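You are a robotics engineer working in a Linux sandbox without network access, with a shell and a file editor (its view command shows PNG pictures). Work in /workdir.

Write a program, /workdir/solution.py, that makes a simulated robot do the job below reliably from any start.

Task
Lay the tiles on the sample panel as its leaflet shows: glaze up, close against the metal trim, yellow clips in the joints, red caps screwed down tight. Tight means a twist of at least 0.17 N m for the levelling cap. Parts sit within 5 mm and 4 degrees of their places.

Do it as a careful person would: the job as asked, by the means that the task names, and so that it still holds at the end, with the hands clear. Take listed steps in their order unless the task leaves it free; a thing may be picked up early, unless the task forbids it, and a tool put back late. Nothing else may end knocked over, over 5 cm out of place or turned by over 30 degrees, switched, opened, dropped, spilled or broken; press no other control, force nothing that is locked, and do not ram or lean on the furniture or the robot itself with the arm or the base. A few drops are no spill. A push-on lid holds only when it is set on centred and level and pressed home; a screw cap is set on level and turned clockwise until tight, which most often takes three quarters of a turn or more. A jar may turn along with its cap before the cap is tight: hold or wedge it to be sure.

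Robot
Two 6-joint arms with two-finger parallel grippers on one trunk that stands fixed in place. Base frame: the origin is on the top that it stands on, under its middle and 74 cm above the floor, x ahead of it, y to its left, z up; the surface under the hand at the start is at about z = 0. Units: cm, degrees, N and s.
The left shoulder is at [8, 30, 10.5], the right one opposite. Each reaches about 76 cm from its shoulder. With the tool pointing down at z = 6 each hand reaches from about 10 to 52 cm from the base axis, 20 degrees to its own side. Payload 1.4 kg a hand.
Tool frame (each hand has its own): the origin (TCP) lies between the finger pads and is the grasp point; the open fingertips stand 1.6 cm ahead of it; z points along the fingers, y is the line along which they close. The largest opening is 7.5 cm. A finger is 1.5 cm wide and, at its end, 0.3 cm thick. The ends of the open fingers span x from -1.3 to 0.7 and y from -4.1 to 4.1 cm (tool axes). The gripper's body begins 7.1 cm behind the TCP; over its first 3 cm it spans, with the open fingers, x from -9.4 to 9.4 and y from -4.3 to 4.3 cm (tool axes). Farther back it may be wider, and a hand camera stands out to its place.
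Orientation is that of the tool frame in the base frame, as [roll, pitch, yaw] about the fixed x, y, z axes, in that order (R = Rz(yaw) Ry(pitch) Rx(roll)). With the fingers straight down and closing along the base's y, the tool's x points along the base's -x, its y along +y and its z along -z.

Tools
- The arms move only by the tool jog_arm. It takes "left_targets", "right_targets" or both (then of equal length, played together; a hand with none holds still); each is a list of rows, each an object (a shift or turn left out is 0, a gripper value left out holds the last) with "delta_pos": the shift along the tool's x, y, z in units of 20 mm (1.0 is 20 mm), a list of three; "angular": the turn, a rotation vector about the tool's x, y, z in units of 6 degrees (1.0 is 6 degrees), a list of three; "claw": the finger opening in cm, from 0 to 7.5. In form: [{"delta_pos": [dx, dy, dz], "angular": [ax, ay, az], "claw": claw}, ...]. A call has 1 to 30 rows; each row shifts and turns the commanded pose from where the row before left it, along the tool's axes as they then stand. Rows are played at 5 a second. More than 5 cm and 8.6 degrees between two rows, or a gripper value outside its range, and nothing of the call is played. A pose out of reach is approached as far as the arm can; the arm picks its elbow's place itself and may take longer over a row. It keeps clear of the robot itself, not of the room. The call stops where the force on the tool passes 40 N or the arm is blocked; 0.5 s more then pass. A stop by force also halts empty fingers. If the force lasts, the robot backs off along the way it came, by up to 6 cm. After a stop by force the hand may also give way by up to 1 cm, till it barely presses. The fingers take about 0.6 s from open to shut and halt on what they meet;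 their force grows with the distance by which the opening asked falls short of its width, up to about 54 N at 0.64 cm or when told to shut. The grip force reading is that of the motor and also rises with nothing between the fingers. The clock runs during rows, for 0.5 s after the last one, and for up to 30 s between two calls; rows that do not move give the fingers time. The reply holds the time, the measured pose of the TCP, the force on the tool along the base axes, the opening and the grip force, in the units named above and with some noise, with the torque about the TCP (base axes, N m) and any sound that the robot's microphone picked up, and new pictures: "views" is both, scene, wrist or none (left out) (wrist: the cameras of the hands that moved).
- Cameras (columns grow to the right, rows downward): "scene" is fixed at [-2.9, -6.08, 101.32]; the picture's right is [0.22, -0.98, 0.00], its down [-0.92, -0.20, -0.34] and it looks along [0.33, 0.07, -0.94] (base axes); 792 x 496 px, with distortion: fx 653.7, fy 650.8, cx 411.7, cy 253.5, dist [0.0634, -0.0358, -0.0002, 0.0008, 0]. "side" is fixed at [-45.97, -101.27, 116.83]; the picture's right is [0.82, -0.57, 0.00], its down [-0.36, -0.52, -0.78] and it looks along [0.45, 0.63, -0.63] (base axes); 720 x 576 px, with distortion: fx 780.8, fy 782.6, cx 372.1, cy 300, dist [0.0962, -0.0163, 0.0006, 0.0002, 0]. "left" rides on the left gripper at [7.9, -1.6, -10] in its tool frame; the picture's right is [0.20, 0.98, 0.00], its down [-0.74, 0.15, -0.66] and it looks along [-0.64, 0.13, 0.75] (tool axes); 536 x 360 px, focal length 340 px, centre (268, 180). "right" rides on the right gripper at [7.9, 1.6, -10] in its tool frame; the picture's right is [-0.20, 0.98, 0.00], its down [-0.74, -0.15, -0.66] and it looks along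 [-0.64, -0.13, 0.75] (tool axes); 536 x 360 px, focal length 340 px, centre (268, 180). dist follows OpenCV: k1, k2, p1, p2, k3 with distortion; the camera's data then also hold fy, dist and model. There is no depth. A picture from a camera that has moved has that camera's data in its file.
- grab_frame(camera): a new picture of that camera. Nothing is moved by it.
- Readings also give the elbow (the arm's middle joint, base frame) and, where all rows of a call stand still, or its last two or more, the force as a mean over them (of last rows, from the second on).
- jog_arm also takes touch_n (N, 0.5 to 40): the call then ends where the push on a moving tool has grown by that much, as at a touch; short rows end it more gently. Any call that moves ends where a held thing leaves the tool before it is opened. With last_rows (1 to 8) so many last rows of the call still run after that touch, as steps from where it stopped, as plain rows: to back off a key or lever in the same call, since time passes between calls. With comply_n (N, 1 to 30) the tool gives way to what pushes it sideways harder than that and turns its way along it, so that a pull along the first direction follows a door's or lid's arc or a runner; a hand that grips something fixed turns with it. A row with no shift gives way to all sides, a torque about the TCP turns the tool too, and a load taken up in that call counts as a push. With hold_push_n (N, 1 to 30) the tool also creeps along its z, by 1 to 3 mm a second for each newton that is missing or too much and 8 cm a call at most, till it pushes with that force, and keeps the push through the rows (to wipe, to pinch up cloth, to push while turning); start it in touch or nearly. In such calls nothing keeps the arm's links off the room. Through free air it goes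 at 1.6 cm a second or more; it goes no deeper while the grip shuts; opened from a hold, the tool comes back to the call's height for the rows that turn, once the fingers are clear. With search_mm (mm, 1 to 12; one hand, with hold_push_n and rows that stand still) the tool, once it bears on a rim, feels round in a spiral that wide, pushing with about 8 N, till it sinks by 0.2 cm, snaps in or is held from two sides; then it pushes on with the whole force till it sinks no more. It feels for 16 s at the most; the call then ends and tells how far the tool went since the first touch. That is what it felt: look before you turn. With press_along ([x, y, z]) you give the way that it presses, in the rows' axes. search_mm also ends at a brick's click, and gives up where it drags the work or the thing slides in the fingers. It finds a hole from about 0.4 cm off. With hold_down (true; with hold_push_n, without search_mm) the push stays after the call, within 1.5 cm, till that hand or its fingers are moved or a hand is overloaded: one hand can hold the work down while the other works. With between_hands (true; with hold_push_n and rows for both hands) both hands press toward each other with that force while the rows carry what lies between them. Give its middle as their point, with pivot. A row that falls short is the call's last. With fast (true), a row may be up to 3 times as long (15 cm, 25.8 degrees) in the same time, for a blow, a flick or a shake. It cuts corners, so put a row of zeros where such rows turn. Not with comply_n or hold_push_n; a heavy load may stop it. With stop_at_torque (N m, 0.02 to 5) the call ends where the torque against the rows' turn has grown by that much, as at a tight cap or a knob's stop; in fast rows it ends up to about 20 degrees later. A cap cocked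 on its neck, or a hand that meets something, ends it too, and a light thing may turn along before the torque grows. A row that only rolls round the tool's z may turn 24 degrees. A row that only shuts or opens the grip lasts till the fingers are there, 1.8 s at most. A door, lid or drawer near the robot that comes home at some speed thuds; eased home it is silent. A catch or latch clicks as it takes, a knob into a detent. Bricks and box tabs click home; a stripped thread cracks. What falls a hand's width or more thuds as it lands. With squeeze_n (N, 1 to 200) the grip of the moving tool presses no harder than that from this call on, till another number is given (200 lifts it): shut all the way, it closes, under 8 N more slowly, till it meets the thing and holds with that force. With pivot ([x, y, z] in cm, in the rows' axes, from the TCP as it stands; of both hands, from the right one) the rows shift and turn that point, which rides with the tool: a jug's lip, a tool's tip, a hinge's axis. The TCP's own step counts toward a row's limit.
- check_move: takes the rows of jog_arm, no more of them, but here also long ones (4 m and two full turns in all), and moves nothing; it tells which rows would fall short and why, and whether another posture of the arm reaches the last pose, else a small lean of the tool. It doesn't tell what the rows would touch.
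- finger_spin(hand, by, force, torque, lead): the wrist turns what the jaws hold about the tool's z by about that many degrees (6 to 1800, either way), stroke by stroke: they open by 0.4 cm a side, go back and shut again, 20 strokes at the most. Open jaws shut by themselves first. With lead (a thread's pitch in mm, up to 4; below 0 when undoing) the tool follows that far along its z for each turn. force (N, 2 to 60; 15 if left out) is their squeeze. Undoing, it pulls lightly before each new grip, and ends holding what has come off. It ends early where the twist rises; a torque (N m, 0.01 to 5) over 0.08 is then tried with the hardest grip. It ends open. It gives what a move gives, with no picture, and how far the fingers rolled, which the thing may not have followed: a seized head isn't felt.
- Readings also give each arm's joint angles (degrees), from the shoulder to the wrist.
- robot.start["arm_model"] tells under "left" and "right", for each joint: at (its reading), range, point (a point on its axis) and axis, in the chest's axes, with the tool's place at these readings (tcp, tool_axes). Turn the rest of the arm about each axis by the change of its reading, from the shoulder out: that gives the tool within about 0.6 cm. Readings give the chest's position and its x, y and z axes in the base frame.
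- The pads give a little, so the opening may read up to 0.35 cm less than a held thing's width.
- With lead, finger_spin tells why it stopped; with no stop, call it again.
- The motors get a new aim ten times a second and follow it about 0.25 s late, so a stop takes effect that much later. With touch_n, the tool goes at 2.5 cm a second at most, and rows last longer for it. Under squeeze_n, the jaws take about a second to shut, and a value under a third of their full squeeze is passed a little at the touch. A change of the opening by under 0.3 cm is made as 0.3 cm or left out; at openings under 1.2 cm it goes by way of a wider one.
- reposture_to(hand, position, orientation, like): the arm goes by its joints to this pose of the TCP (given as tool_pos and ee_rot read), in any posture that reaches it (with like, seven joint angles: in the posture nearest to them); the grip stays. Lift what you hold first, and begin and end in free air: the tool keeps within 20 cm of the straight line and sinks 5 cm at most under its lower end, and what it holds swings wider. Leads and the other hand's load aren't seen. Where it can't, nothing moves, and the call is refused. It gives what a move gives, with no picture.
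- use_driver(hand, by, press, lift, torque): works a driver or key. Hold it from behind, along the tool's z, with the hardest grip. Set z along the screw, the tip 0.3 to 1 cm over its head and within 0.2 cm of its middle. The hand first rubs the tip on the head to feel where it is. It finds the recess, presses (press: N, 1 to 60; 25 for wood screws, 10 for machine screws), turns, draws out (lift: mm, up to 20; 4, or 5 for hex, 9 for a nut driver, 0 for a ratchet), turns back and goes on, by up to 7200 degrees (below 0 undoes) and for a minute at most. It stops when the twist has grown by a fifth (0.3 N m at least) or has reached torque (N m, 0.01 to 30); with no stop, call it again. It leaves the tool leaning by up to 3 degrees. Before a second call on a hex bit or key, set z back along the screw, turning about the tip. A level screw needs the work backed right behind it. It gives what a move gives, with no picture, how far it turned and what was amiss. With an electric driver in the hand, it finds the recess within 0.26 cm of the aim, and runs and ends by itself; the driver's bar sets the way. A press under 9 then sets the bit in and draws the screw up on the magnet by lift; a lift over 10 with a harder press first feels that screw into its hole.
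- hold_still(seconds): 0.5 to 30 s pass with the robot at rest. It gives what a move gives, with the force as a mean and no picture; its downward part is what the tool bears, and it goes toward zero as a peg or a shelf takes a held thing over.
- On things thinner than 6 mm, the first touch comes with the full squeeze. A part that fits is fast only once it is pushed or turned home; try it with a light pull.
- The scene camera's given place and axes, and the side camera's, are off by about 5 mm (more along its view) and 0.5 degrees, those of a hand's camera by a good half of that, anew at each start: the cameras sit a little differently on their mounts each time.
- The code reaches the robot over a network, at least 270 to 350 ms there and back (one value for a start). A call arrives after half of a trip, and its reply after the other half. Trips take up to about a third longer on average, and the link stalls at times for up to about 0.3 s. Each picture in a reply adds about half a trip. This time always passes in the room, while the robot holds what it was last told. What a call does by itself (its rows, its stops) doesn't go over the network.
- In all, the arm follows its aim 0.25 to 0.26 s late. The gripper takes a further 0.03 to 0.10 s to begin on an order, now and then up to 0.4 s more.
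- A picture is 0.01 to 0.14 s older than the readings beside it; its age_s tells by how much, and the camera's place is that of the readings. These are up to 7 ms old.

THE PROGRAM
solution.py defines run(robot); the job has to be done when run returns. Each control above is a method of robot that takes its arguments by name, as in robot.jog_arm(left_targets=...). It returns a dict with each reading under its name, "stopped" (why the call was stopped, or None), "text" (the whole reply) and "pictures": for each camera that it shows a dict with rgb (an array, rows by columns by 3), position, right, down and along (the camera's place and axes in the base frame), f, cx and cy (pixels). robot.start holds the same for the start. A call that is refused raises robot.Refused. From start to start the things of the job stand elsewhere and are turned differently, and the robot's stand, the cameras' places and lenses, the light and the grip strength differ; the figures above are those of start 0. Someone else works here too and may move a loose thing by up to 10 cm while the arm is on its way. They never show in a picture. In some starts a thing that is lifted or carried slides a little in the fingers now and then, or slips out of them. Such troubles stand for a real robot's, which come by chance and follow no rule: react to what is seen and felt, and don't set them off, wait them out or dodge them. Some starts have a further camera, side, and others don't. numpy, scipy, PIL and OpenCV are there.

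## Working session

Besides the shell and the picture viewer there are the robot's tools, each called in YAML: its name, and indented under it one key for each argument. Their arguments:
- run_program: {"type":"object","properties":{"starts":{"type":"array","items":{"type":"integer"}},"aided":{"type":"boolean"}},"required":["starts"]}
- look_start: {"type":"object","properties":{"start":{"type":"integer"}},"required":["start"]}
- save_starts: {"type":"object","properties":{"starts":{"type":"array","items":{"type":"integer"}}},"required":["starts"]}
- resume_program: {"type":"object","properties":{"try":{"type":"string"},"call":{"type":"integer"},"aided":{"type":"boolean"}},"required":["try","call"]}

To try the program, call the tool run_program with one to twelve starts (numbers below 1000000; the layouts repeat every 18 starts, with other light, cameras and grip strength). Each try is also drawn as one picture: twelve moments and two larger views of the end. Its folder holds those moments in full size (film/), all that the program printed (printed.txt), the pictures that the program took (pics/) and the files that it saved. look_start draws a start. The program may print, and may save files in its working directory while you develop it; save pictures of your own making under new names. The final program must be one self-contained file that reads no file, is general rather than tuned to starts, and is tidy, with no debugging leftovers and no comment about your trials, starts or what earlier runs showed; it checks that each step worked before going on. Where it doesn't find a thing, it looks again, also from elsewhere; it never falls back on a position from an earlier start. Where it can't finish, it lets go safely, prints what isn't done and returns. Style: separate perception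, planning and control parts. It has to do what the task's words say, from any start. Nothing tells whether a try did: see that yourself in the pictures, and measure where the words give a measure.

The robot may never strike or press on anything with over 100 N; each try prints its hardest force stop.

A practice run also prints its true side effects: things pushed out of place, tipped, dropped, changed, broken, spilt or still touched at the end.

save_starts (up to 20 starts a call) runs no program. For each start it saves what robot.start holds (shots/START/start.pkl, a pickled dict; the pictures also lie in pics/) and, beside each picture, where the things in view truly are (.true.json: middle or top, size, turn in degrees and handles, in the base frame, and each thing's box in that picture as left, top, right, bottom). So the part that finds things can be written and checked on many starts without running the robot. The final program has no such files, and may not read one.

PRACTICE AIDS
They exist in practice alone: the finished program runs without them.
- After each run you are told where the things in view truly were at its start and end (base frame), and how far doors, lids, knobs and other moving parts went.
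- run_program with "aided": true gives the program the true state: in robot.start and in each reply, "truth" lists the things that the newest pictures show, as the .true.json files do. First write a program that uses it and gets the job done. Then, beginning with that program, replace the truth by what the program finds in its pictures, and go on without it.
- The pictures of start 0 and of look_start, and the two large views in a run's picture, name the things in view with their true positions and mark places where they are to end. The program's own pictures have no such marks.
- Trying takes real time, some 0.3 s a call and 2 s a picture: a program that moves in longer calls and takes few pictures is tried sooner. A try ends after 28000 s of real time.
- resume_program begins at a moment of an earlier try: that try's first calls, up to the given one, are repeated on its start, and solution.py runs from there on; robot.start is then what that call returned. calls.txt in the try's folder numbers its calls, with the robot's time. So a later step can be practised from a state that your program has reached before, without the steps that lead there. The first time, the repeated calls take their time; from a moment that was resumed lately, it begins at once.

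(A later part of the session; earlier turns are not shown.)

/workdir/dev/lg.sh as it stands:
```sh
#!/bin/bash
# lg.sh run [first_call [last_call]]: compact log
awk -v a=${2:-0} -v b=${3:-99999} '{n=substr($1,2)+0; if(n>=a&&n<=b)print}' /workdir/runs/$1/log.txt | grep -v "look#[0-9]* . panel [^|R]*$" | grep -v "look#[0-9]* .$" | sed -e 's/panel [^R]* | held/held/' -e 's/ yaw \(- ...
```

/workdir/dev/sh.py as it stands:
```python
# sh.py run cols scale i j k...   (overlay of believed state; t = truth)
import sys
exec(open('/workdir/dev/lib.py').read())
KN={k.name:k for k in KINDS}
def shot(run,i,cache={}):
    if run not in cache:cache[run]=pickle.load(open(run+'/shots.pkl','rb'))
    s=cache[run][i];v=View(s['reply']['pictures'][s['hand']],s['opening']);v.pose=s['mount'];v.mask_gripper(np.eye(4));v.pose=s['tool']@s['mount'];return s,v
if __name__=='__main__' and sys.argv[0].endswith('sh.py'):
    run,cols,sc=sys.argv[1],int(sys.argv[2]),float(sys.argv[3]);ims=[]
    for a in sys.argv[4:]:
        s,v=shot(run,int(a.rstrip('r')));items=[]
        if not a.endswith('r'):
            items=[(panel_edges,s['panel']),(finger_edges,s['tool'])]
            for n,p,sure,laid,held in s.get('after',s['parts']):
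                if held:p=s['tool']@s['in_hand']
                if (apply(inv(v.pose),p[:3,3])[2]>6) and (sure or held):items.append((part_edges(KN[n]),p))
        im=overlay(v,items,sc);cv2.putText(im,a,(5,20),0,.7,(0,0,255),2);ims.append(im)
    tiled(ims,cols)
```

```bash
cd /workdir; for s in 35 36 38 40 41 43 47 48 49 50 52; do echo == $s; grep PRINT runs/028_start$s/log.txt | grep -v "done 14" | cut -c1-150| uniq -f2 -c; done;  W=170 dev/lg.sh 028_start42 16 175
```

```text
== 35
      1 [70 145] PRINT Setback: a pose is out of the right arm's reach.
      1 [169 339] PRINT Setback: the clip of row 1, right stands beside its lane.
== 36
      1 [375 744] PRINT Setback: the cap does not go over the stem.
== 38
== 40
== 41
== 43
      1 [98 188] PRINT Setback: the white tile of row 1, right lies askew.
== 47
== 48
      1 [257 489] PRINT Setback: the clip cannot be laid as it is held.
== 49
== 50
      1 [71 143] PRINT Setback: a pose is out of the right arm's reach.
      1 [188 364] PRINT Setback: a pose is out of the left arm's reach.
      1 [192 371] PRINT Setback: the left arm stopped: stopped in row 8 (left hand): the held thing left the tool; the commanded pose is now the measured one.
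      1 [333 655] PRINT Setback: the clip of row 2, right stands beside its lane.
== 52
      1 [71 150] PRINT Setback: a pose is out of the right arm's reach.
      1 [251 499] PRINT Setback: the clip is not where it was.
[16 44] == checkpoint prepared
[16 44] take green tile left [29.62 31.13 1.7] lean -0 w 5.0
[18 48] measure green tile True 93/93 d [-0.24 0.71 -0.06 0.08 -0.02 0.18] est-true [-0.18 0.4 -0.11] true [-17.5 12.2 2.2] -90 tilt 0
[22 55] look#7 l | held 59/59 d [-0.01 -0.01 -0.03 0.13 -0.14 0.13] est-true [-0.16 0.45 -0.18] true [-17.5 12.2 2.2] -90
[24 57] look#8 l | held 55/55 d [0. -0.01 -0.05 -0.06 0.37 -0.26] est-true [-0.21 0.43 -0.03] true [-17.7 12.1 3.9] yaw -90 tilt 1
[27 66] look#9 l held 55/55 d [0.04 -0. 0.05 -0.21 -0.62 0.29] est-true [-0.01 -0.06 -0.06] true [-3.5 -8.5 5.8] yaw 91 tilt 1
[28 69] advance short -0.24 lag [-0.1 -0.18 0.29 0.24 -0.42 -0.08] F [-0.2, -0.6, -1.3]
[33 76] feel past 0.00 lag [-0.04 0.58 0.45] est-true [0.01 0.17 -0.01] true [-3.8 -7.6 4.3] yaw 89 tilt 1
[36 80] advance short -0.15 lag [-0.02 0.13 0.02 0.44 -0.36 0.23] F [0.3, -0.2, -0.9]
[36 80] relax lag [-0.02 0.13 0.02 0.44 -0.36 0.23] F [0.3, -0.2, -0.9] load at [-3.75 -7.61 3.48]
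[41 87] locate green tile sd [0.02 0.02 0.02] 59/59 d [0.08 -0.] est-true [0.04 0.2 -0.03] true [-3.7 -7.8 3.9] 90 ERR [-1.13 -0.07] -0.6
[48 98] advance short 0.07 lag [1.25 -0.13 -0.27 -0.63 -2.1 -0.16] F [-3.0, -0.5, -0.3]
[51 102] locate green tile sd [0.02 0.02 0.02] 50/58 d [0.03 -0.] est-true [0. 0.1 -0.01] true [-2.5 -7.7 3.9] 90 ERR [0.03 -0.07] -0.4
[53 106] locate green tile sd [0.02 0.03 0.02] 80/87 d [-0.07 -0.02] est-true [-0.06 0.09 -0.01] true [-2.5 -7.7 3.9] 90 ERR [-0.03 -0.08] -0.2
[53 106] == checkpoint green tile of row 1, left
[54 113] take white tile right [37.63 -23.88 1.7] lean 16 w 5.0
[56 119] look#13 r panel 27/27 REJ corr [0.04 0. 0.03 -0.04 0.03 0.03]
[56 119] measure white tile True 95/95 d [-0.04 0.35 -0.06 -0. 0.02 0.15] est-true [-0.15 0.03 -0.11] true [-9.3 -42.8 2.2] -90 tilt 0
[61 126] look#14 r | held 65/65 d [0.01 0.01 -0.05 0.26 -0.19 -0.01] est-true [-0.02 0.09 -0.2] true [-9.5 -42.8 2.2] -90
[63 128] look#15 r | held 65/65 d [-0. 0.01 -0.06 0.3 0.47 0.17] est-true [-0.12 0.03 -0.11] true [-9.7 -42.8 3.6] yaw -90 tilt 1
[65 133] look#16 r held 62/63 d [0.16 -0.01 -0.03 -0.15 -0.69 -0.2] est-true [0.03 -0.15 0.1] true [-3.8 -24.6 5.5] yaw -90 tilt 1
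[67 136] advance short -0.19 lag [0.2 0.08 0.16 0.1 -0.49 -0.14] F [1.1, 0.3, -1.3]
[72 144] feel past -0.20 lag [0.21 0.62 0.2] est-true [-0.03 -0.08 0.09] true [-3.8 -22.6 4.2] yaw -91 tilt 2
[76 149] advance short -0.04 lag [0.06 -0.24 0.2 0.17 0.23 0.04] F [1.2, 0.8, 0.9]
[76 149] relax lag [0.06 -0.24 0.2 0.17 0.23 0.04] F [1.2, 0.8, 0.9] load at [-3.74 -22.76 3.59]
[81 155] locate white tile sd [0.02 0.02 0.02] 65/65 d [-0.07 0.] est-true [0.03 0.04 -0.02] true [-3.9 -22.7 3.9] -90 ERR [-1.34 0.17] 0.3
[85 163] advance short 0.05 lag [0.85 -0.27 -0.41 0.13 -0.96 -0.14] F [-1.5, 0.6, 0.4]
[88 167] locate white tile sd [0.02 0.02 0.02] 64/65 d [-0.07 -0.] est-true [0. 0.04 -0.02] true [-2.6 -22.7 3.9] -90 ERR [-0.07 0.17] 0.5
[90 171] locate white tile sd [0.02 0.02 0.02] 80/80 d [-0.01 -0.05] est-true [-0. -0.01 -0.02] true [-2.6 -22.7 3.9] -90 ERR [-0.07 0.12] 0.3
[90 171] == checkpoint white tile of row 1, right
[93 182] detect clip [20.4 14.8 0.9] tilt 0 est-true [0.03 -0.03 -0.] true [-26.7 -4.4 2.9] -173
[93 182] detect clip [12.7 9.21 -0.] tilt 0 est-true [-0.07 -0.12 -0.] true [-34.3 -9.9 2.] -179
[95 186] detect clip [20.61 28.43 0.9] tilt 0 est-true [0.03 0.09 -0.] true [-26.5 9.1 2.9] 79
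[97 188] detect clip [17.96 33.54 0.77] tilt 20 est-true [-0.25 0.42 0.15] true [-29.5 14.1 2.5] yaw -38 tilt 15
[97 188] detect clip [20.55 28.39 0.86] tilt 0 est-true [-0.03 0.05 -0.04] true [-26.5 9.1 2.9] 79
[97 188] take clip left [20.55 28.39 0.86] lean -0 w 0.2
[99 196] measure clip True 82/92 d [-0.19 0.28 -0.02 -0.03 0.21 0.51] est-true [-0.21 0.32 -0.06] true [-26.5 9.1 2.9] 79 tilt 0
[104 203] look#24 l | held 70/74 d [-0.03 0.01 -0.18 -0.1 -1.15 0.02] est-true [-0.26 0.1 0.02] true [-26.6 9.2 4.2] 79
[107 212] look#25 l held 72/75 d [0.03 0.01 -0.04 0.02 -0.03 -0.] est-true [-0. 0.04 0.12] true [-7.7 -4.2 7.] yaw -89 tilt 1
[116 227] locate clip sd [0.02 0.02 0.02] 74/87 d [-0.04 -0.05] est-true [0.08 0.05 0.03] true [-7.9 -4.7 5.1] -90 ERR [-2.64 -0.05] 0.3
[120 235] advance short 0.17 lag [0.61 0. 0.09 -0.34 -1.03 -0.05] F [-0.7, 0.9, -0.6]
[123 241] locate clip sd [0.03 0.03 0.02] 49/56 d [0.05 -0.01] est-true [0.07 0.05 0.03] true [-5.2 -4.7 5.1] -90 ERR [0.05 -0.05] 0.0
[123 241] == checkpoint clip of row 1, left
[123 241] take clip left [20.4 14.8 0.9] lean 10 w 0.2
[125 248] measure clip True 89/99 d [0.12 -0.02 0.02 -0.02 -0.18 0.35] est-true [-0.07 -0.7 0.02] true [-26.7 -4.4 2.9] -173 tilt 0
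[130 255] look#29 l held 72/75 d [0.03 0.02 -0.3 -0.12 -0.82 -0.17] est-true [-0.3 -0.66 0.26] true [-26.7 -4.3 4.] -173
[132 261] look#30 l held 64/76 d [0.06 0.01 -0.1 -0.16 0.55 0.23] est-true [-0.03 0.05 0.18] true [-7.7 -19.1 6.5] yaw 90 tilt 1
[141 276] locate clip sd [0.02 0.02 0.02] 69/79 d [-0.45 -0.06] est-true [-0.63 0.04 0.03] true [-7.6 -20. 5.1] 90 ERR [-3.05 -0.06] 0.2
[143 282] advance short 0.73 lag [0.67 0.12 0.02 0.3 -0.75 0.09] F [-3.5, 2.1, 0.0]
[146 288] locate clip sd [0.02 0.03 0.02] 49/59 d [-0.44 0.02] est-true [-0.8 0.06 0.03] true [-5.2 -20. 5.1] 90 ERR [-0.82 -0.04] 0.9
[148 293] advance short 1.03 lag [0.94 0.13 -0.04 0.24 -0.93 0.2] F [-1.2, 0.1, 0.3]
[151 298] locate clip sd [0.02 0.03 0.02] 46/60 d [-0.22 -0.01] est-true [-0.79 0.05 0.03] true [-5.2 -20. 5.1] 90 ERR [-0.81 -0.05] 0.2
[153 303] advance short 1.00 lag [0.96 0.03 -0.05 -0.27 -1.18 -0.07] F [-1.6, 1.5, 0.2]
[156 308] locate clip sd [0.02 0.03 0.02] 44/58 d [-0.27 0.] est-true [-0.81 -0.05 0.03] true [-5.2 -19.9 5.1] 90 ERR [-0.83 -0.05] 0.5
[158 313] advance short 1.01 lag [0.94 0.03 -0.14 -0.01 -0.78 0.16] F [-1.4, 0.1, -1.0]
[161 318] locate clip sd [0.02 0.03 0.02] 50/63 d [-0.28 0.02] est-true [-0.84 -0.03 0.03] true [-5.2 -19.9 5.1] 90 ERR [-0.86 -0.03] 0.6
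[163 324] advance short 1.01 lag [0.97 0.03 -0.1 -0.29 -1.11 -0.02] F [-0.9, -2.6, 0.2]
[166 329] locate clip sd [0.02 0.03 0.02] 47/61 d [-0.26 0.] est-true [-0.81 -0.02 0.03] true [-5.2 -19.9 5.1] 90 ERR [-0.83 -0.02] 0.2
[168 334] advance short 1.01 lag [1.05 0.02 -0.18 -0.22 -1.18 0.17] F [-2.7, 0.8, -0.1]
[169 336] PRINT Setback: the clip of row 1, right does not come to its place.
[169 336] relax lag [0.03 -0.03 0.32 -0.4 -0.07 0.13] F [1.3, -0.5, 0.1] load at [-6.12 -19.32 3.77]
[173 346] scan gr?(38,31,1.7) gr?(46,31,1.7) wh?(29,-24,1.7) wh?(46,-24,1.7) cl?(41,-1,3.4) cl(13,9,-0.0) cl(18,34,0.8) ca?(23,-0,0.9) ca?(11,-2,-0.0) ca?(18,-13,-0.0) ca
[175 354] locate clip sd [inf inf inf] 21/43 d [-0.6 0.04] est-true [-0.53 0.08 0.03] true [-5.2 -4.7 5.1] -90 ERR [0.05 -0.05] 0.0
```

```bash
cd /workdir && cat dev/lg.sh; grep -n "look#\(2[3-9]\|3[0-4]\) " runs/028_start42/log.txt | cut -c1-130; python dev/mt.py 3 1 028_start42:27:p 028_start42:30:p 028_start42:31:p 028_start42:32:p 028_start42:33:p 028_start42:38:p
```

```text
#!/bin/bash
# lg.sh run [first_call [last_call]]: compact log
awk -v a=${2:-0} -v b=${3:-99999} '{n=substr($1,2)+0; if(n>=a&&n<=b)print}' /workdir/runs/$1/log.txt | grep -v "look#[0-9]* . panel [^|R]*$" | grep -v "look#[0-9]* .$" | sed -e 's/panel [^R]* | held/held/' -e 's/ yaw \(-\?[0-9]*\) tilt 0/ \1/' | cut -c1-${W:-170}
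54:[99 196] look#23 l
56:[104 203] look#24 l | held 70/74 d [-0.03 0.01 -0.18 -0.1 -1.15 0.02] est-true [-0.26 0.1 0.02] true [-26.6 9.2 4.2] yaw 79 til
57:[107 212] look#25 l panel 277/297 corr [-0.04 0.01 0.01 -0. 0.06 0.12] | held 72/75 d [0.03 0.01 -0.04 0.02 -0.03 -0.] est-true
58:[116 227] look#26 l panel 224/242 corr [0.09 -0.07 -0.03 -0.03 -0.31 -0.19]
61:[123 241] look#27 l panel 211/241 corr [0.05 0.02 0.03 -0.06 -0. -0.04]
65:[125 248] look#28 l panel 227/253 corr [-0.27 -0.65 0.05 0.35 0.22 0.17]
67:[130 255] look#29 l panel 104/120 corr [-0.09 0.05 0. -0.05 -0. -0.04] | held 72/75 d [0.03 0.02 -0.3 -0.12 -0.82 -0.17] est-tr
68:[132 261] look#30 l panel 228/256 corr [0.13 0.55 -0.09 0.21 -0.01 -0.12] | held 64/76 d [0.06 0.01 -0.1 -0.16 0.55 0.23] est-t
69:[141 276] look#31 l panel 162/226 corr [-0.5 0.16 -0.18 0.06 -0.01 -0.02]
72:[146 288] look#32 l panel 180/224 corr [-0.22 -0.13 -0.05 -0.3 0.29 -0.17]
75:[151 298] look#33 l panel 180/216 corr [0.03 0.05 0.02 0. -0.05 0.04]
78:[156 308] look#34 l panel 153/180 corr [-0.02 0.05 -0.05 0.08 -0.04 0.03]
```

View /workdir/dev/m.png

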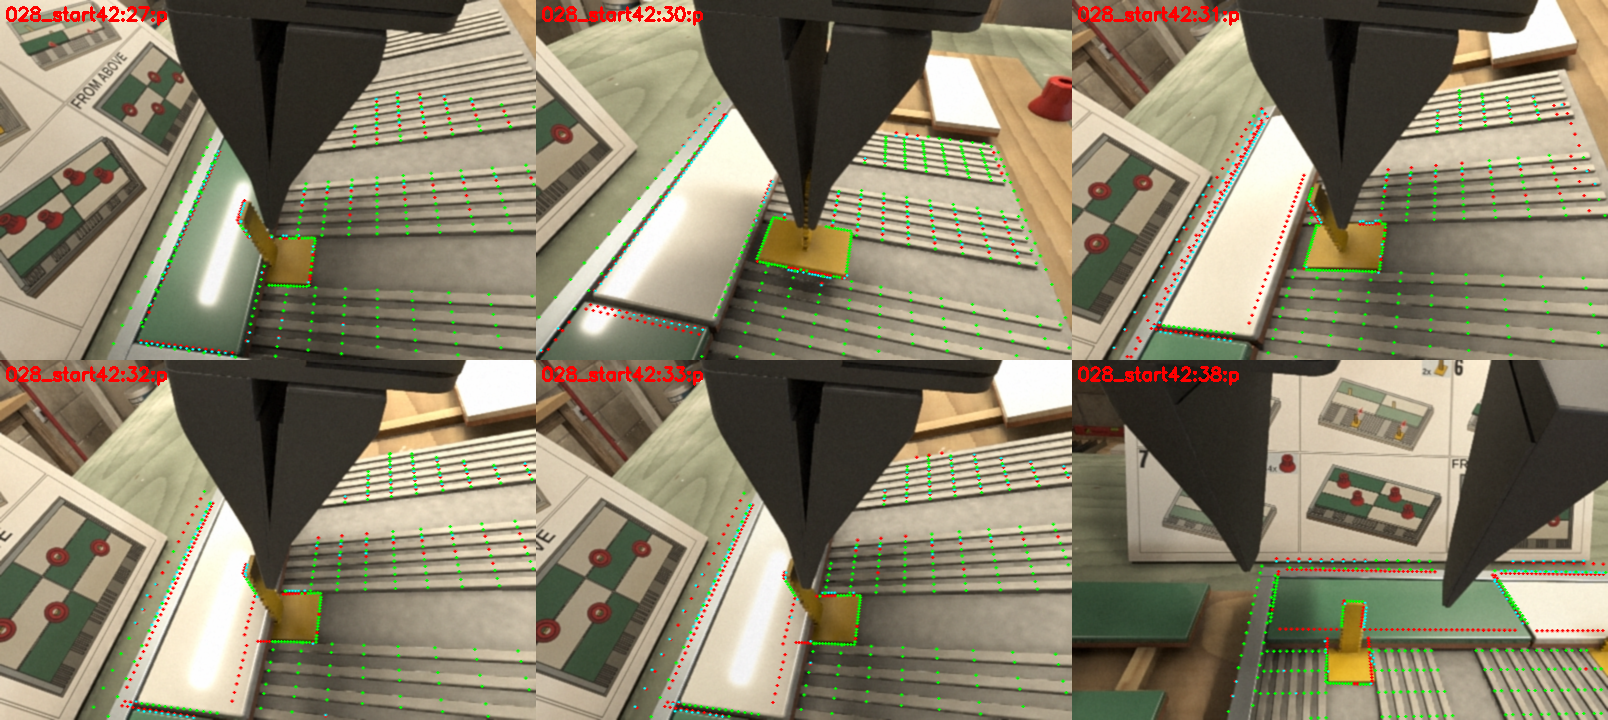

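```bash
cd /workdir; wc -l src/*; cat src/40_state.py
```

```text
   194 src/10_geometry.py
   115 src/20_kit.py
   331 src/30_vision.py
   230 src/35_finders.py
   440 src/40_state.py
   395 src/50_planning.py
   285 src/60_control.py
   464 src/70_job.py
  2454 total
# ======================================================================================
# Perception: what is known of the arms and the bench
# ======================================================================================

class Setback(Exception):
    """A step did not work; it may be tried again after a new look."""


class Calibration:
    """A Kalman filter over the panel's place and over what each arm's readings miss: for each
    joint an offset and a give under the hand's weight, a shift of the arm's base, a misfit of the
    hand on the wrist, and a small drift of the tool that fades as it travels. Its frame is the
    scene camera's base frame."""

    OFFSETS, GIVES, BASE, WRIST, DRIFT = slice(0, 6), slice(6, 12), slice(12, 15), slice(15, 21), slice(21, 27)
    ARM = {"left": np.arange(27), "right": np.arange(27, 54)}
    PANEL = np.arange(54, 57)
    GIVE = np.array([0, 0.01, 0.02, 0.075, 0.08, 0.05]) * DEG
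    DRIFT_SPREAD = np.r_[[0.1] * 3, [0.25 * DEG] * 3]
    HAND_MASS_AT, USUAL_LEVERS = (-3, 0, -10), np.array([0, 35, 24, 0, 0, 0])

    def __init__(self, start):
        self.chains = {hand: Chain(start, hand) for hand in HANDS}
        arm = np.r_[np.zeros(6), self.GIVE, np.zeros(15)]
        doubt = np.r_[np.array([0.7, 0.6, 0.6, 2.5, 2, 2]) * DEG, 0.3 * self.GIVE + 0.01 * DEG, 1.3, 1.3, 0.3,
                      [0.15] * 3, [0.3 * DEG] * 3, self.DRIFT_SPREAD]
        self.state = np.r_[arm, arm, np.zeros(3)]
        self.covariance = np.diag(np.r_[doubt, doubt, np.zeros(3)] ** 2)
        self.last_seen_from = {hand: np.eye(4) for hand in HANDS}

    def panel(self, state=None):
        x, y, yaw = (self.state if state is None else state)[self.PANEL]
        return flat_pose((x, y, 0), yaw)

    def place_panel(self, pose):
        self.state[self.PANEL] = pose[0, 3], pose[1, 3], yaw_of(pose)
        self.covariance[self.PANEL] = self.covariance[:, self.PANEL] = 0
        self.doubt_panel(0.4, 1.2 * DEG)

    def doubt_panel(self, shift, turn):
        """Allows for the panel having slid, and having turned about its middle."""
        swing = turn * np.r_[np.cross(EZ, -self.panel()[:3, :3] @ PANEL_MIDDLE)[:2], 1]
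        self.covariance[np.ix_(self.PANEL, self.PANEL)] += np.diag([shift ** 2, shift ** 2, 0]) + np.outer(swing, swing)

    def bends(self, hand, angles, state=None):
        """By how much the joints truly stand off these readings."""
        arm = (self.state if state is None else state)[self.ARM[hand]]
        pose, points, axes = self.chains[hand].forward(angles)
        levers = self.chains[hand].jacobian(make_pose(apply(pose, self.HAND_MASS_AT)), points, axes)[2]
        return arm[self.OFFSETS] - arm[self.GIVES] * (levers + self.USUAL_LEVERS)

    def tool(self, hand, angles, reading=None, state=None):
        """The tool's true pose at these joint readings; its own reading is finer than theirs."""
        arm, chain = (self.state if state is None else state)[self.ARM[hand]], self.chains[hand]
        pose = chain.forward(angles + self.bends(hand, angles, state))[0]
        if reading is not None:
            pose = pose @ inv(chain.forward(angles)[0]) @ reading
        return shifted(nudged(pose @ nudged(np.eye(4), arm[self.WRIST]), arm[self.DRIFT]), arm[self.BASE])

    def angles_for(self, hand, tool, seed=None):
        """The joint readings at which the tool is truly at this pose, limits aside, or None."""
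        arm = self.state[self.ARM[hand]]
        flange = nudged(shifted(tool, -arm[self.BASE]), -arm[self.DRIFT]) @ inv(nudged(np.eye(4), arm[self.WRIST]))
        true = self.chains[hand].inverse(flange, seed)
        return None if true is None else true - self.bends(hand, true - self.bends(hand, true))

    def arrive(self, hand, reading):
        """Lets the drift fade for the way that the tool has come since its last look."""
        way = step_between(self.last_seen_from[hand], reading)
        kept = 0.95 * np.exp(-norm(way[:3]) / 20 - norm(way[3:]) / (70 * DEG))
        drift = self.ARM[hand][self.DRIFT]
        self.state[drift] *= kept
        self.covariance[drift] *= kept
        self.covariance[:, drift] *= kept
        self.covariance[drift, drift] += (1 - kept ** 2) * self.DRIFT_SPREAD ** 2
        self.last_seen_from[hand] = reading

    def slopes(self, hand, angles):
        """How the panel's pose, as seen from the hand, changes with each part of the state."""
        tool, panel = self.tool(hand, angles), self.panel()
        slopes = np.zeros((6, len(self.state)))
        for i in np.r_[self.ARM[hand], self.PANEL]:
            state = self.state.copy()
            state[i] += 1e-5
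            slopes[:, i] = step_between(panel, tool @ inv(self.tool(hand, angles, None, state)) @ self.panel(state)) / 1e-5
        return slopes

    def expected_spread(self, slopes):
        return slopes @ self.covariance @ slopes.T

    def surprise(self, slopes, seen):
        step = step_between(self.panel(), seen)
        return step @ np.linalg.solve(self.expected_spread(slopes), step)

    def absorb(self, hand, angles, slopes, fit):
        """Takes in a fit of the panel that was made with the expected spread as its prior."""
        expected, tool = self.expected_spread(slopes), self.tool(hand, angles)
        gain = self.covariance @ slopes.T @ inv(expected)
        for _ in range(3):
            self.state += gain @ step_between(tool @ inv(self.tool(hand, angles)) @ self.panel(), fit.pose)
        self.covariance -= gain @ (expected - fit.covariance) @ gain.T
        self.covariance = (self.covariance + self.covariance.T) / 2


class Part:
    """A tile, clip or cap. It is sure once a hand's camera has measured its pose."""

    def __init__(self, kind, pose, sure=False):
        self.kind, self.pose, self.sure = kind, pose, sure
        self.slot, self.held, self.grips_tried = None, False, []

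    @property
    def middle(self):
        return apply(self.pose, self.kind.middle)

    @property
    def loose(self):
        return self.slot is None and not self.held


class Bench:
    """Where the board, the panel and the parts are."""

    def __init__(self, calibration):
        self.calibration, self.board, self.parts = calibration, np.eye(4), []

    @property
    def panel(self):
        return self.calibration.panel()

    def loose(self, kind):
        return [part for part in self.parts if part.kind is kind and part.loose]

    def carry_along(self, former_panel):
        """Moves what lies on the panel with it, after the panel's pose has changed."""
        for part in self.parts:
            if part.slot is not None:
                part.pose = self.panel @ inv(former_panel) @ part.pose

    def in_work_area(self, places):
        local = (np.asarray(places)[..., :2] - self.board[:2, 3]) @ self.board[:2, :2]
        return ((local > BOARD[0][:2] - (26, 6)) & (local < BOARD[1][:2] + (5, 6))).all(-1)

    def on_panel(self, point, margin=0.0):
        local = apply(inv(self.panel), point)[:2]
        return bool((local > PANEL_LOW[:2] - margin).all() and (local < PANEL_HIGH[:2] + margin).all())

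    def on_rack(self, part):
        """Whether a tile lies squarely on a rack."""
        local = inv(self.board) @ part.pose
        return (part.kind.shape == "tile" and abs(local[0, 1]) < 0.12 and np.abs(local[1, 3] - np.array(RACKS)).min() < 1.5
                and np.abs(local[0, 3] - np.array(RACK_PLACES)).min() < 1.5)

    def offset(self, slot, part):
        """How far a part is off a slot, in the panel's frame: its shift and its turn."""
        local = inv(self.panel) @ part.pose
        return local[:3, 3] - slot.pose[:3, 3], (yaw_of(local) + np.pi / 2) % np.pi - np.pi / 2

    def faces(self, but=None):
        """The boxes on whose top a part may lie."""
        boxes = [(self.board, *size) for size in (BOARD, *RAILS)]
        boxes += [(self.panel, *size) for size in (*TRIMS, (PANEL_LOW, np.r_[PANEL_HIGH[:2], RIB_TOP]))]
        return boxes + [(part.pose, *standing(TILE)) for part in self.parts
                        if part.kind.shape == "tile" and part is not but and part.sure and not part.held]

    def heights(self, places, but=None):
        """The height of the topmost face at each place."""
        places = np.asarray(places, np.float32)[..., :2]
        heights = np.zeros(places.shape[:-1], np.float32)
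        for pose, low, high in self.faces(but):
            local = (places - pose[:2, 3]) @ pose[:2, :2]
            inside = ((local > low[:2]) & (local < high[:2])).all(-1)
            heights = np.maximum(heights, inside * (pose[2, 3] + high[2] + local @ pose[2, :2]))
        return heights

    def levels_near(self, pose, kind, but=None):
        """The heights of the faces that a part at about this pose may stand on."""
        levels = np.unique(self.heights(apply(pose, footprint(kind)), but).round(2))
        return [*levels, *[SLAB_TOP] * (kind is CLIP and self.on_panel(pose[:3, 3]))]

    def resting_steps(self, tile, steps):
        """Completes level steps from a tile's flat pose with the rise and tilt at which it would rest."""
        pose, points = flat_pose(tile.pose[:3, 3], yaw_of(tile.pose)), footprint(tile.kind)
        arms = (points @ pose[:3, :3].T)[None]
        turns = steps[:, 5, None, None]
        heights = self.heights(pose[:3, 3] + steps[:, None, :3] + np.cos(turns) * arms + np.sin(turns) * np.cross(EZ, arms), tile)
        slopes = np.array(list(itertools.product((0, -5, 5, -10, 10, -16, 16, -24, 24, -32, 32),
                                                 (0, -3, 3, -6, 6, -9, 9, -12, 12, -16, 16, -20, 20)))) * DEG
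        middles = np.array([(heights - (points[:, :2] @ np.sin(slope)).astype(np.float32)).max(1) for slope in slopes])
        best = (middles + 0.3 * norm(slopes, axis=1)[:, None]).argmin(0)
        tilts = np.c_[slopes[best, 1], -slopes[best, 0], 0 * best] @ pose[:3, :3].T
        rises = middles[best, np.arange(len(steps))] - pose[2, 3]
        return pose, steps + np.c_[np.outer(rises, EZ), tilts]

    def blockers(self, but=None, panel=None):
        """The boxes that may hide something from a camera, if need be with the panel at another pose."""
        move = np.eye(4) if panel is None else panel @ inv(self.panel)
        boxes = [(move @ self.panel, *size) for size in (*TRIMS, (PANEL_LOW + 0.15, PANEL_HIGH - 0.15))]
        for part in self.parts:
            if part is not but and (part.sure or part.kind.shape == "tile"):
                pose = part.pose if part.held else move @ part.pose
                boxes += [(pose, low - 0.04, high + 0.04) for low, high in part.kind.boxes]
        return boxes

    def note(self, kind, pose, sure):
        """Enters a loose part, in place of one of its kind that was thought to be about there."""
        middle = apply(pose, kind.middle)
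        near = [part for part in self.loose(kind) if norm((part.middle - middle)[:2]) < 2.2]
        if not near:
            self.parts.append(Part(kind, pose, sure))
            return self.parts[-1]
        part = min(near, key=lambda part: norm(part.middle - middle))
        turned = kind.shape == "tile" and abs(part.pose[:3, 0] @ pose[:3, 1]) > 0.12
        if sure or turned or not part.sure or norm((part.middle - middle)[:2]) > 1.5:
            part.pose, part.sure = pose, sure
        return part


class Eyes:
    """Takes pictures and keeps the calibration and the bench up to date with them."""

    HELD_SPREAD = {"tile": spread((0.5, 0.1, 0.12), np.array([2, 3, 1.2]) * DEG),
                   "clip": spread((0.3, 0.15, 0.15), np.array([1, 1.5, 1.5]) * DEG),
                   "cap": spread((0.4, 0.12, 0.2), np.array([1.5, 2.5, 1]) * DEG)}

    def __init__(self, link, bench):
        self.link, self.bench, self.calibration = link, bench, bench.calibration
        pictures = link.robot.start["pictures"]
        self.given_mounts = {hand: inv(link.tools[hand]) @ View(pictures[hand]).pose for hand in HANDS}
        self.mounts, self.finger_views = dict(self.given_mounts), {hand: [] for hand in HANDS}

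    def learn_mount(self, arm, picture):
        view = View(picture, arm.opening)
        view.pose = self.given_mounts[arm.hand]
        self.finger_views[arm.hand].append(view)
        mount = camera_mount(self.finger_views[arm.hand])
        if mount is not None:
            self.mounts[arm.hand] = mount

    def look(self, arm, learn_mount=False):
        """A hand's view, posed on the bench. Measures the part in the hand and the panel on the way."""
        picture = self.link.picture(arm.hand)
        if learn_mount:
            self.learn_mount(arm, picture)
        view = View(picture, arm.opening)
        view.pose = self.mounts[arm.hand]
        view.mask_gripper(np.eye(4))
        if arm.load is not None:
            self.measure_load(arm, view)
        self.calibration.arrive(arm.hand, arm.reading)
        view.pose = arm.tool @ self.mounts[arm.hand]
        view.shows_panel = self.measure_panel(arm, view)
        if arm.load is not None:
            arm.load.pose = view.pose @ inv(self.mounts[arm.hand]) @ arm.in_hand
        return view

    def measure_load(self, arm, view):
        kind = arm.load.kind
        edges, doubt = part_edges(kind), self.HELD_SPREAD[kind.shape]
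        fit = fit_part(view, kind, arm.in_hand, doubt, reach=8)
        if fit.share < 0.85 or kind.shape == "tile":
            steps = step_grid((2.4, 0.2), None, (0.8, 0.2), None, (16 * DEG, 2 * DEG), None)
            start = search_edges(view, edges, arm.in_hand, steps)
            other = fit_part(view, kind, start, doubt, reach=6)
            fit = other if other.merit > fit.merit + 12 else fit
        if fit.share < 0.5 or fit.agreed < 15:
            raise Setback(f"the {kind.name} is not seen in the hand")
        arm.in_hand = fit.pose
        view.load_fit = fit  #dev

    def measure_panel(self, arm, view):
        """Fits the panel if enough of it shows, and corrects the calibration and the view's pose."""
        calibration, former = self.calibration, self.bench.panel
        if arm.load is not None:
            arm.load.pose = arm.tool @ arm.in_hand
        points = apply(former, np.vstack([edge[0] for edge in panel_edges(view, former)]))
        shown = (view.shows(points) & ~hidden(view.pose[:3, 3], points, self.bench.blockers())).sum()
        if shown < 30:
            return False
        slopes = calibration.slopes(arm.hand, arm.angles)
        expected = calibration.expected_spread(slopes)
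        wide = expected + spread(1.0, 1.5 * DEG)

        def fit_from(start, doubt):
            return fit_edges([view], panel_edges, former, doubt, self.bench.blockers(panel=start), start)

        def merit(fit):
            return fit.merit - 2 * min(calibration.surprise(slopes, fit.pose), 35)

        fits = [fit_from(former, expected)]
        if fits[0].share < 0.9 and shown >= 70:
            steps = step_grid((1.2, 0.3), (1.6, 0.08), None, None, None, None)
            fits.append(fit_from(search_edges(view, panel_edges, former, steps, self.bench.blockers(), span=2), wide))
        if max(fit.share for fit in fits) < 0.8 and shown >= 70:
            parts = [apply(part.pose, piece) for part in self.bench.parts if not part.loose for piece in part.kind.pieces]
            start = search_panel(view, former, view.cover(parts, 4))
            fits += [] if start is None else [fit_from(start, wide)]
        best, slides, along_ribs = max(fits, key=merit), np.arange(-3.5, 3.5, 0.04), former[:3, 0]
        offsets = slides + (best.pose - former)[:3, 3] @ along_ribs
        scores = slide_scores(view, best.pose, slides, self.bench.blockers(panel=best.pose))
        slide = slides[np.argmax(scores - np.minimum(offsets ** 2 / (along_ribs @ expected[:3, :3] @ along_ribs), 16))]
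        if abs(slide) > 0.25:
            best = fit_from(best.pose @ make_pose(slide * EX), wide)
        view.panel_fit = best  #dev
        if best.share < 0.62 + 0.25 * np.exp(-best.agreed / 60) or best.agreed < (25 if best is fits[0] else 60):
            return False
        if calibration.surprise(slopes, best.pose) > 30:
            calibration.doubt_panel(1.0, 3 * DEG)
        calibration.absorb(arm.hand, arm.angles, slopes, fit_from(best.pose, calibration.expected_spread(slopes)))
        self.bench.carry_along(former)
        view.pose = arm.tool @ self.mounts[arm.hand]
        return True

    def shown_share(self, view, part, pose=None):
        """How much of a part's outline lies in the free part of the view."""
        pose = part.pose if pose is None else pose
        points = apply(pose, np.vstack([edge[0] for edge in part_edges(part.kind)(view, pose)]))
        return (view.shows(points) & ~hidden(view.pose[:3, 3], points, self.bench.blockers(part))).mean()

    def settled(self, view, part, fit):
        """The fit with the part flat on the face under it, if that suits the picture as well."""
        level = min(self.bench.levels_near(fit.pose, part.kind, part), key=lambda level: abs(level - fit.pose[2, 3]))
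        if tilt_of(fit.pose) > (3 if part.kind.shape == "tile" else 9) * DEG or abs(level - fit.pose[2, 3]) > 0.7:
            return fit
        flat = flat_pose(view.on_level(view.project(fit.pose[:3, 3]), level), yaw_of(fit.pose))
        doubt = spread((0.5, 0.5, 0.03 if view.shows_panel else 0.1), np.array([0.3, 0.3, 5]) * DEG)
        other = fit_part(view, part.kind, flat, doubt, self.bench.blockers(part), reach=4)
        return other if other.agreed >= 0.85 * fit.agreed else fit

    def measure(self, view, part):
        """Measures a loose part that is about where it is thought to be."""
        blockers, within = self.bench.blockers(part), 0.75 if part.sure else 2.0
        turn = None if part.kind is CAP else (6 * DEG, 1.5 * DEG) if part.sure else (10 * DEG, 2 * DEG)
        start, steps = part.pose, step_grid(*[(within, 0.15 if part.sure else 0.2)] * 2, None, None, None, turn)
        if part.kind.shape == "tile" and not part.sure:
            start, steps = self.bench.resting_steps(part, steps)
        start = search_edges(view, part_edges(part.kind, blockers), start, steps, blockers)
        fit = fit_part(view, part.kind, start, spread((0.5, 0.5, 0.3), np.array([3, 3, 5]) * DEG), blockers)
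        fit = self.settled(view, part, fit)
        view.part_fit = fit  #dev
        if fit.share < 0.6 or fit.agreed < 25:
            return False
        part.pose, part.sure = fit.pose, True
        return True

    def locate(self, view, part, within):
        """Measures a part that stands level on the panel, up to so far along the panel's axes from
        where it is thought to be. Gives the deviations that remain along these axes."""
        blockers, axes = self.bench.blockers(part), np.kron(np.eye(2), self.bench.panel[:3, :3])
        turn = None if part.kind is CAP else (6 * DEG, 1.5 * DEG)
        steps = step_grid(*[(distance, 0.12) for distance in within], None, None, turn) @ axes.T
        doubt = axes @ spread(0.02 + 0.7 * np.array(within), np.array([0.1, 0.1, 5]) * DEG) @ axes.T
        starts = part.pose, search_edges(view, part_edges(part.kind, blockers), part.pose, steps, blockers)
        fit = max((fit_part(view, part.kind, start, doubt, blockers, reach=5, noise=1.9) for start in starts), key=lambda fit: fit.merit)
        view.part_fit = fit  #dev
        if fit.share < (0.45 if part.kind.shape == "tile" else 0.55) or fit.agreed < 12:
            return np.full(3, np.inf)
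        part.pose = flat_pose(np.r_[fit.pose[:2, 3], (fit if within[2] else part).pose[2, 3]], yaw_of(fit.pose))
        return np.sqrt(np.diag(axes.T @ fit.covariance @ axes)[:3])

    def unexplained(self, view, kind, margin):
        """The kind's colour in the view, without the parts that are laid or held."""
        mask = colour_mask(view, kind)
        for part in self.bench.parts:
            if part.kind is kind and not part.loose:
                mask &= ~silhouette(view, kind, part.pose, margin)
        return mask

    def grounded(self, view, place):
        """Follows the ray through a place to 1.3 cm over the face under it. Gives that face's point."""
        pixel = view.project(place)
        for level in (TILE_TOP, RIB_TOP, RACK_TOP, BOARD_TOP, 0.0):
            place = view.on_level(pixel, level + 1.3)
            if self.bench.heights(place) > level - 0.3:
                break
        return place - 1.3 * EZ

    def detect(self, view):
        """Measures each loose clip and cap that a hand's view shows whole."""
        for kind in (CLIP, CAP):
            for patch, place, area in blobs(view, self.unexplained(view, kind, 6), 2.0):
                if not (1.5 < area < 40 and norm(place - view.pose[:3, 3]) < 27 and self.bench.in_work_area(place)):
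                    continue
                place = self.grounded(view, place)
                near = min(self.bench.loose(kind), key=lambda part: norm(part.middle - place), default=None)
                near = near if near is not None and norm((near.middle - place)[:2]) < 3 else Part(kind, np.eye(4))
                fit, quality = fit_blob(view, kind, patch, place[2], self.bench.blockers(near))
                if quality > 0.78 and self.shown_share(view, near, fit.pose) > 0.8:
                    self.bench.note(kind, self.settled(view, near, fit).pose, True)

    def scene(self, picture, arms):
        view = View(picture)
        for arm in arms:
            view.free[view.cover(arm.hulls())] = 0
        return view

    def find_panel(self, view, anew):
        """Takes the panel's pose from the scene picture, anew or if it is clearly no longer where it was."""
        pose, quality = find_panel(view)
        former = self.bench.panel
        if anew and quality < 0.2:
            raise Setback("the panel is not seen")
        if anew or quality > 0.3 and norm(apply(pose, PANEL_MIDDLE) - apply(former, PANEL_MIDDLE)) > 2.5:
            self.calibration.place_panel(pose)
            self.bench.carry_along(former)

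    def find_loose_parts(self, view):
        """Makes the list of loose parts agree with the scene picture."""
        bench, found = self.bench, []
        for kind in KINDS:
            missing = kind.count - sum(part.kind is kind and not part.loose for part in bench.parts)
            poses = itertools.islice(self.sightings(view, kind), missing + (kind.shape != "tile"))
            seen = [bench.note(kind, pose, False) for pose in poses]
            found += seen + [part for part in bench.loose(kind) if part not in seen][:max(0, missing - len(set(seen)))]
        bench.parts = [part for part in bench.parts if part in found or not part.loose]

    def sightings(self, view, kind):
        """Rough poses of what may be loose parts of a kind, the likeliest first."""
        return self.loose_tiles(view, kind) if kind.shape == "tile" else self.loose_patches(view, kind)

    def loose_tiles(self, view, kind):
        def allowed(places):
            inside = self.bench.in_work_area(places)
            for part in self.bench.parts:
                if part.kind is kind and part.slot is not None:
                    inside &= (np.abs((places - part.pose[:2, 3]) @ part.pose[:2, :2]) > (2.2, 5)).any(2)
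            return inside

        for pose in find_tiles(view, kind, allowed):
            known = min(self.bench.loose(kind), key=lambda part: norm(part.middle - pose[:3, 3]), default=None)
            known = known if known is not None and norm((known.middle - pose[:3, 3])[:2]) < 2.2 else None
            level = np.percentile(self.bench.heights(apply(pose, footprint(kind)), known), 96)
            yield shifted(pose, view.on_level(view.project(pose[:3, 3] + TILE[2] * EZ), level + TILE[2]) - TILE[2] * EZ - pose[:3, 3])

    def loose_patches(self, view, kind):
        places = [self.grounded(view, place) for _, place, area in blobs(view, self.unexplained(view, kind, 4), 1.5)
                  if 2.2 < area < 30 and self.bench.in_work_area(place)]
        laid = [part.middle for part in self.bench.parts if part.kind is kind and part.slot is not None]
        places = [place for place in places if all(norm((place - middle)[:2]) > 3 for middle in laid)]
        return map(make_pose, sorted(places, key=lambda place: norm(place - apply(self.bench.board, PANEL_MIDDLE - 12 * EX))))
```

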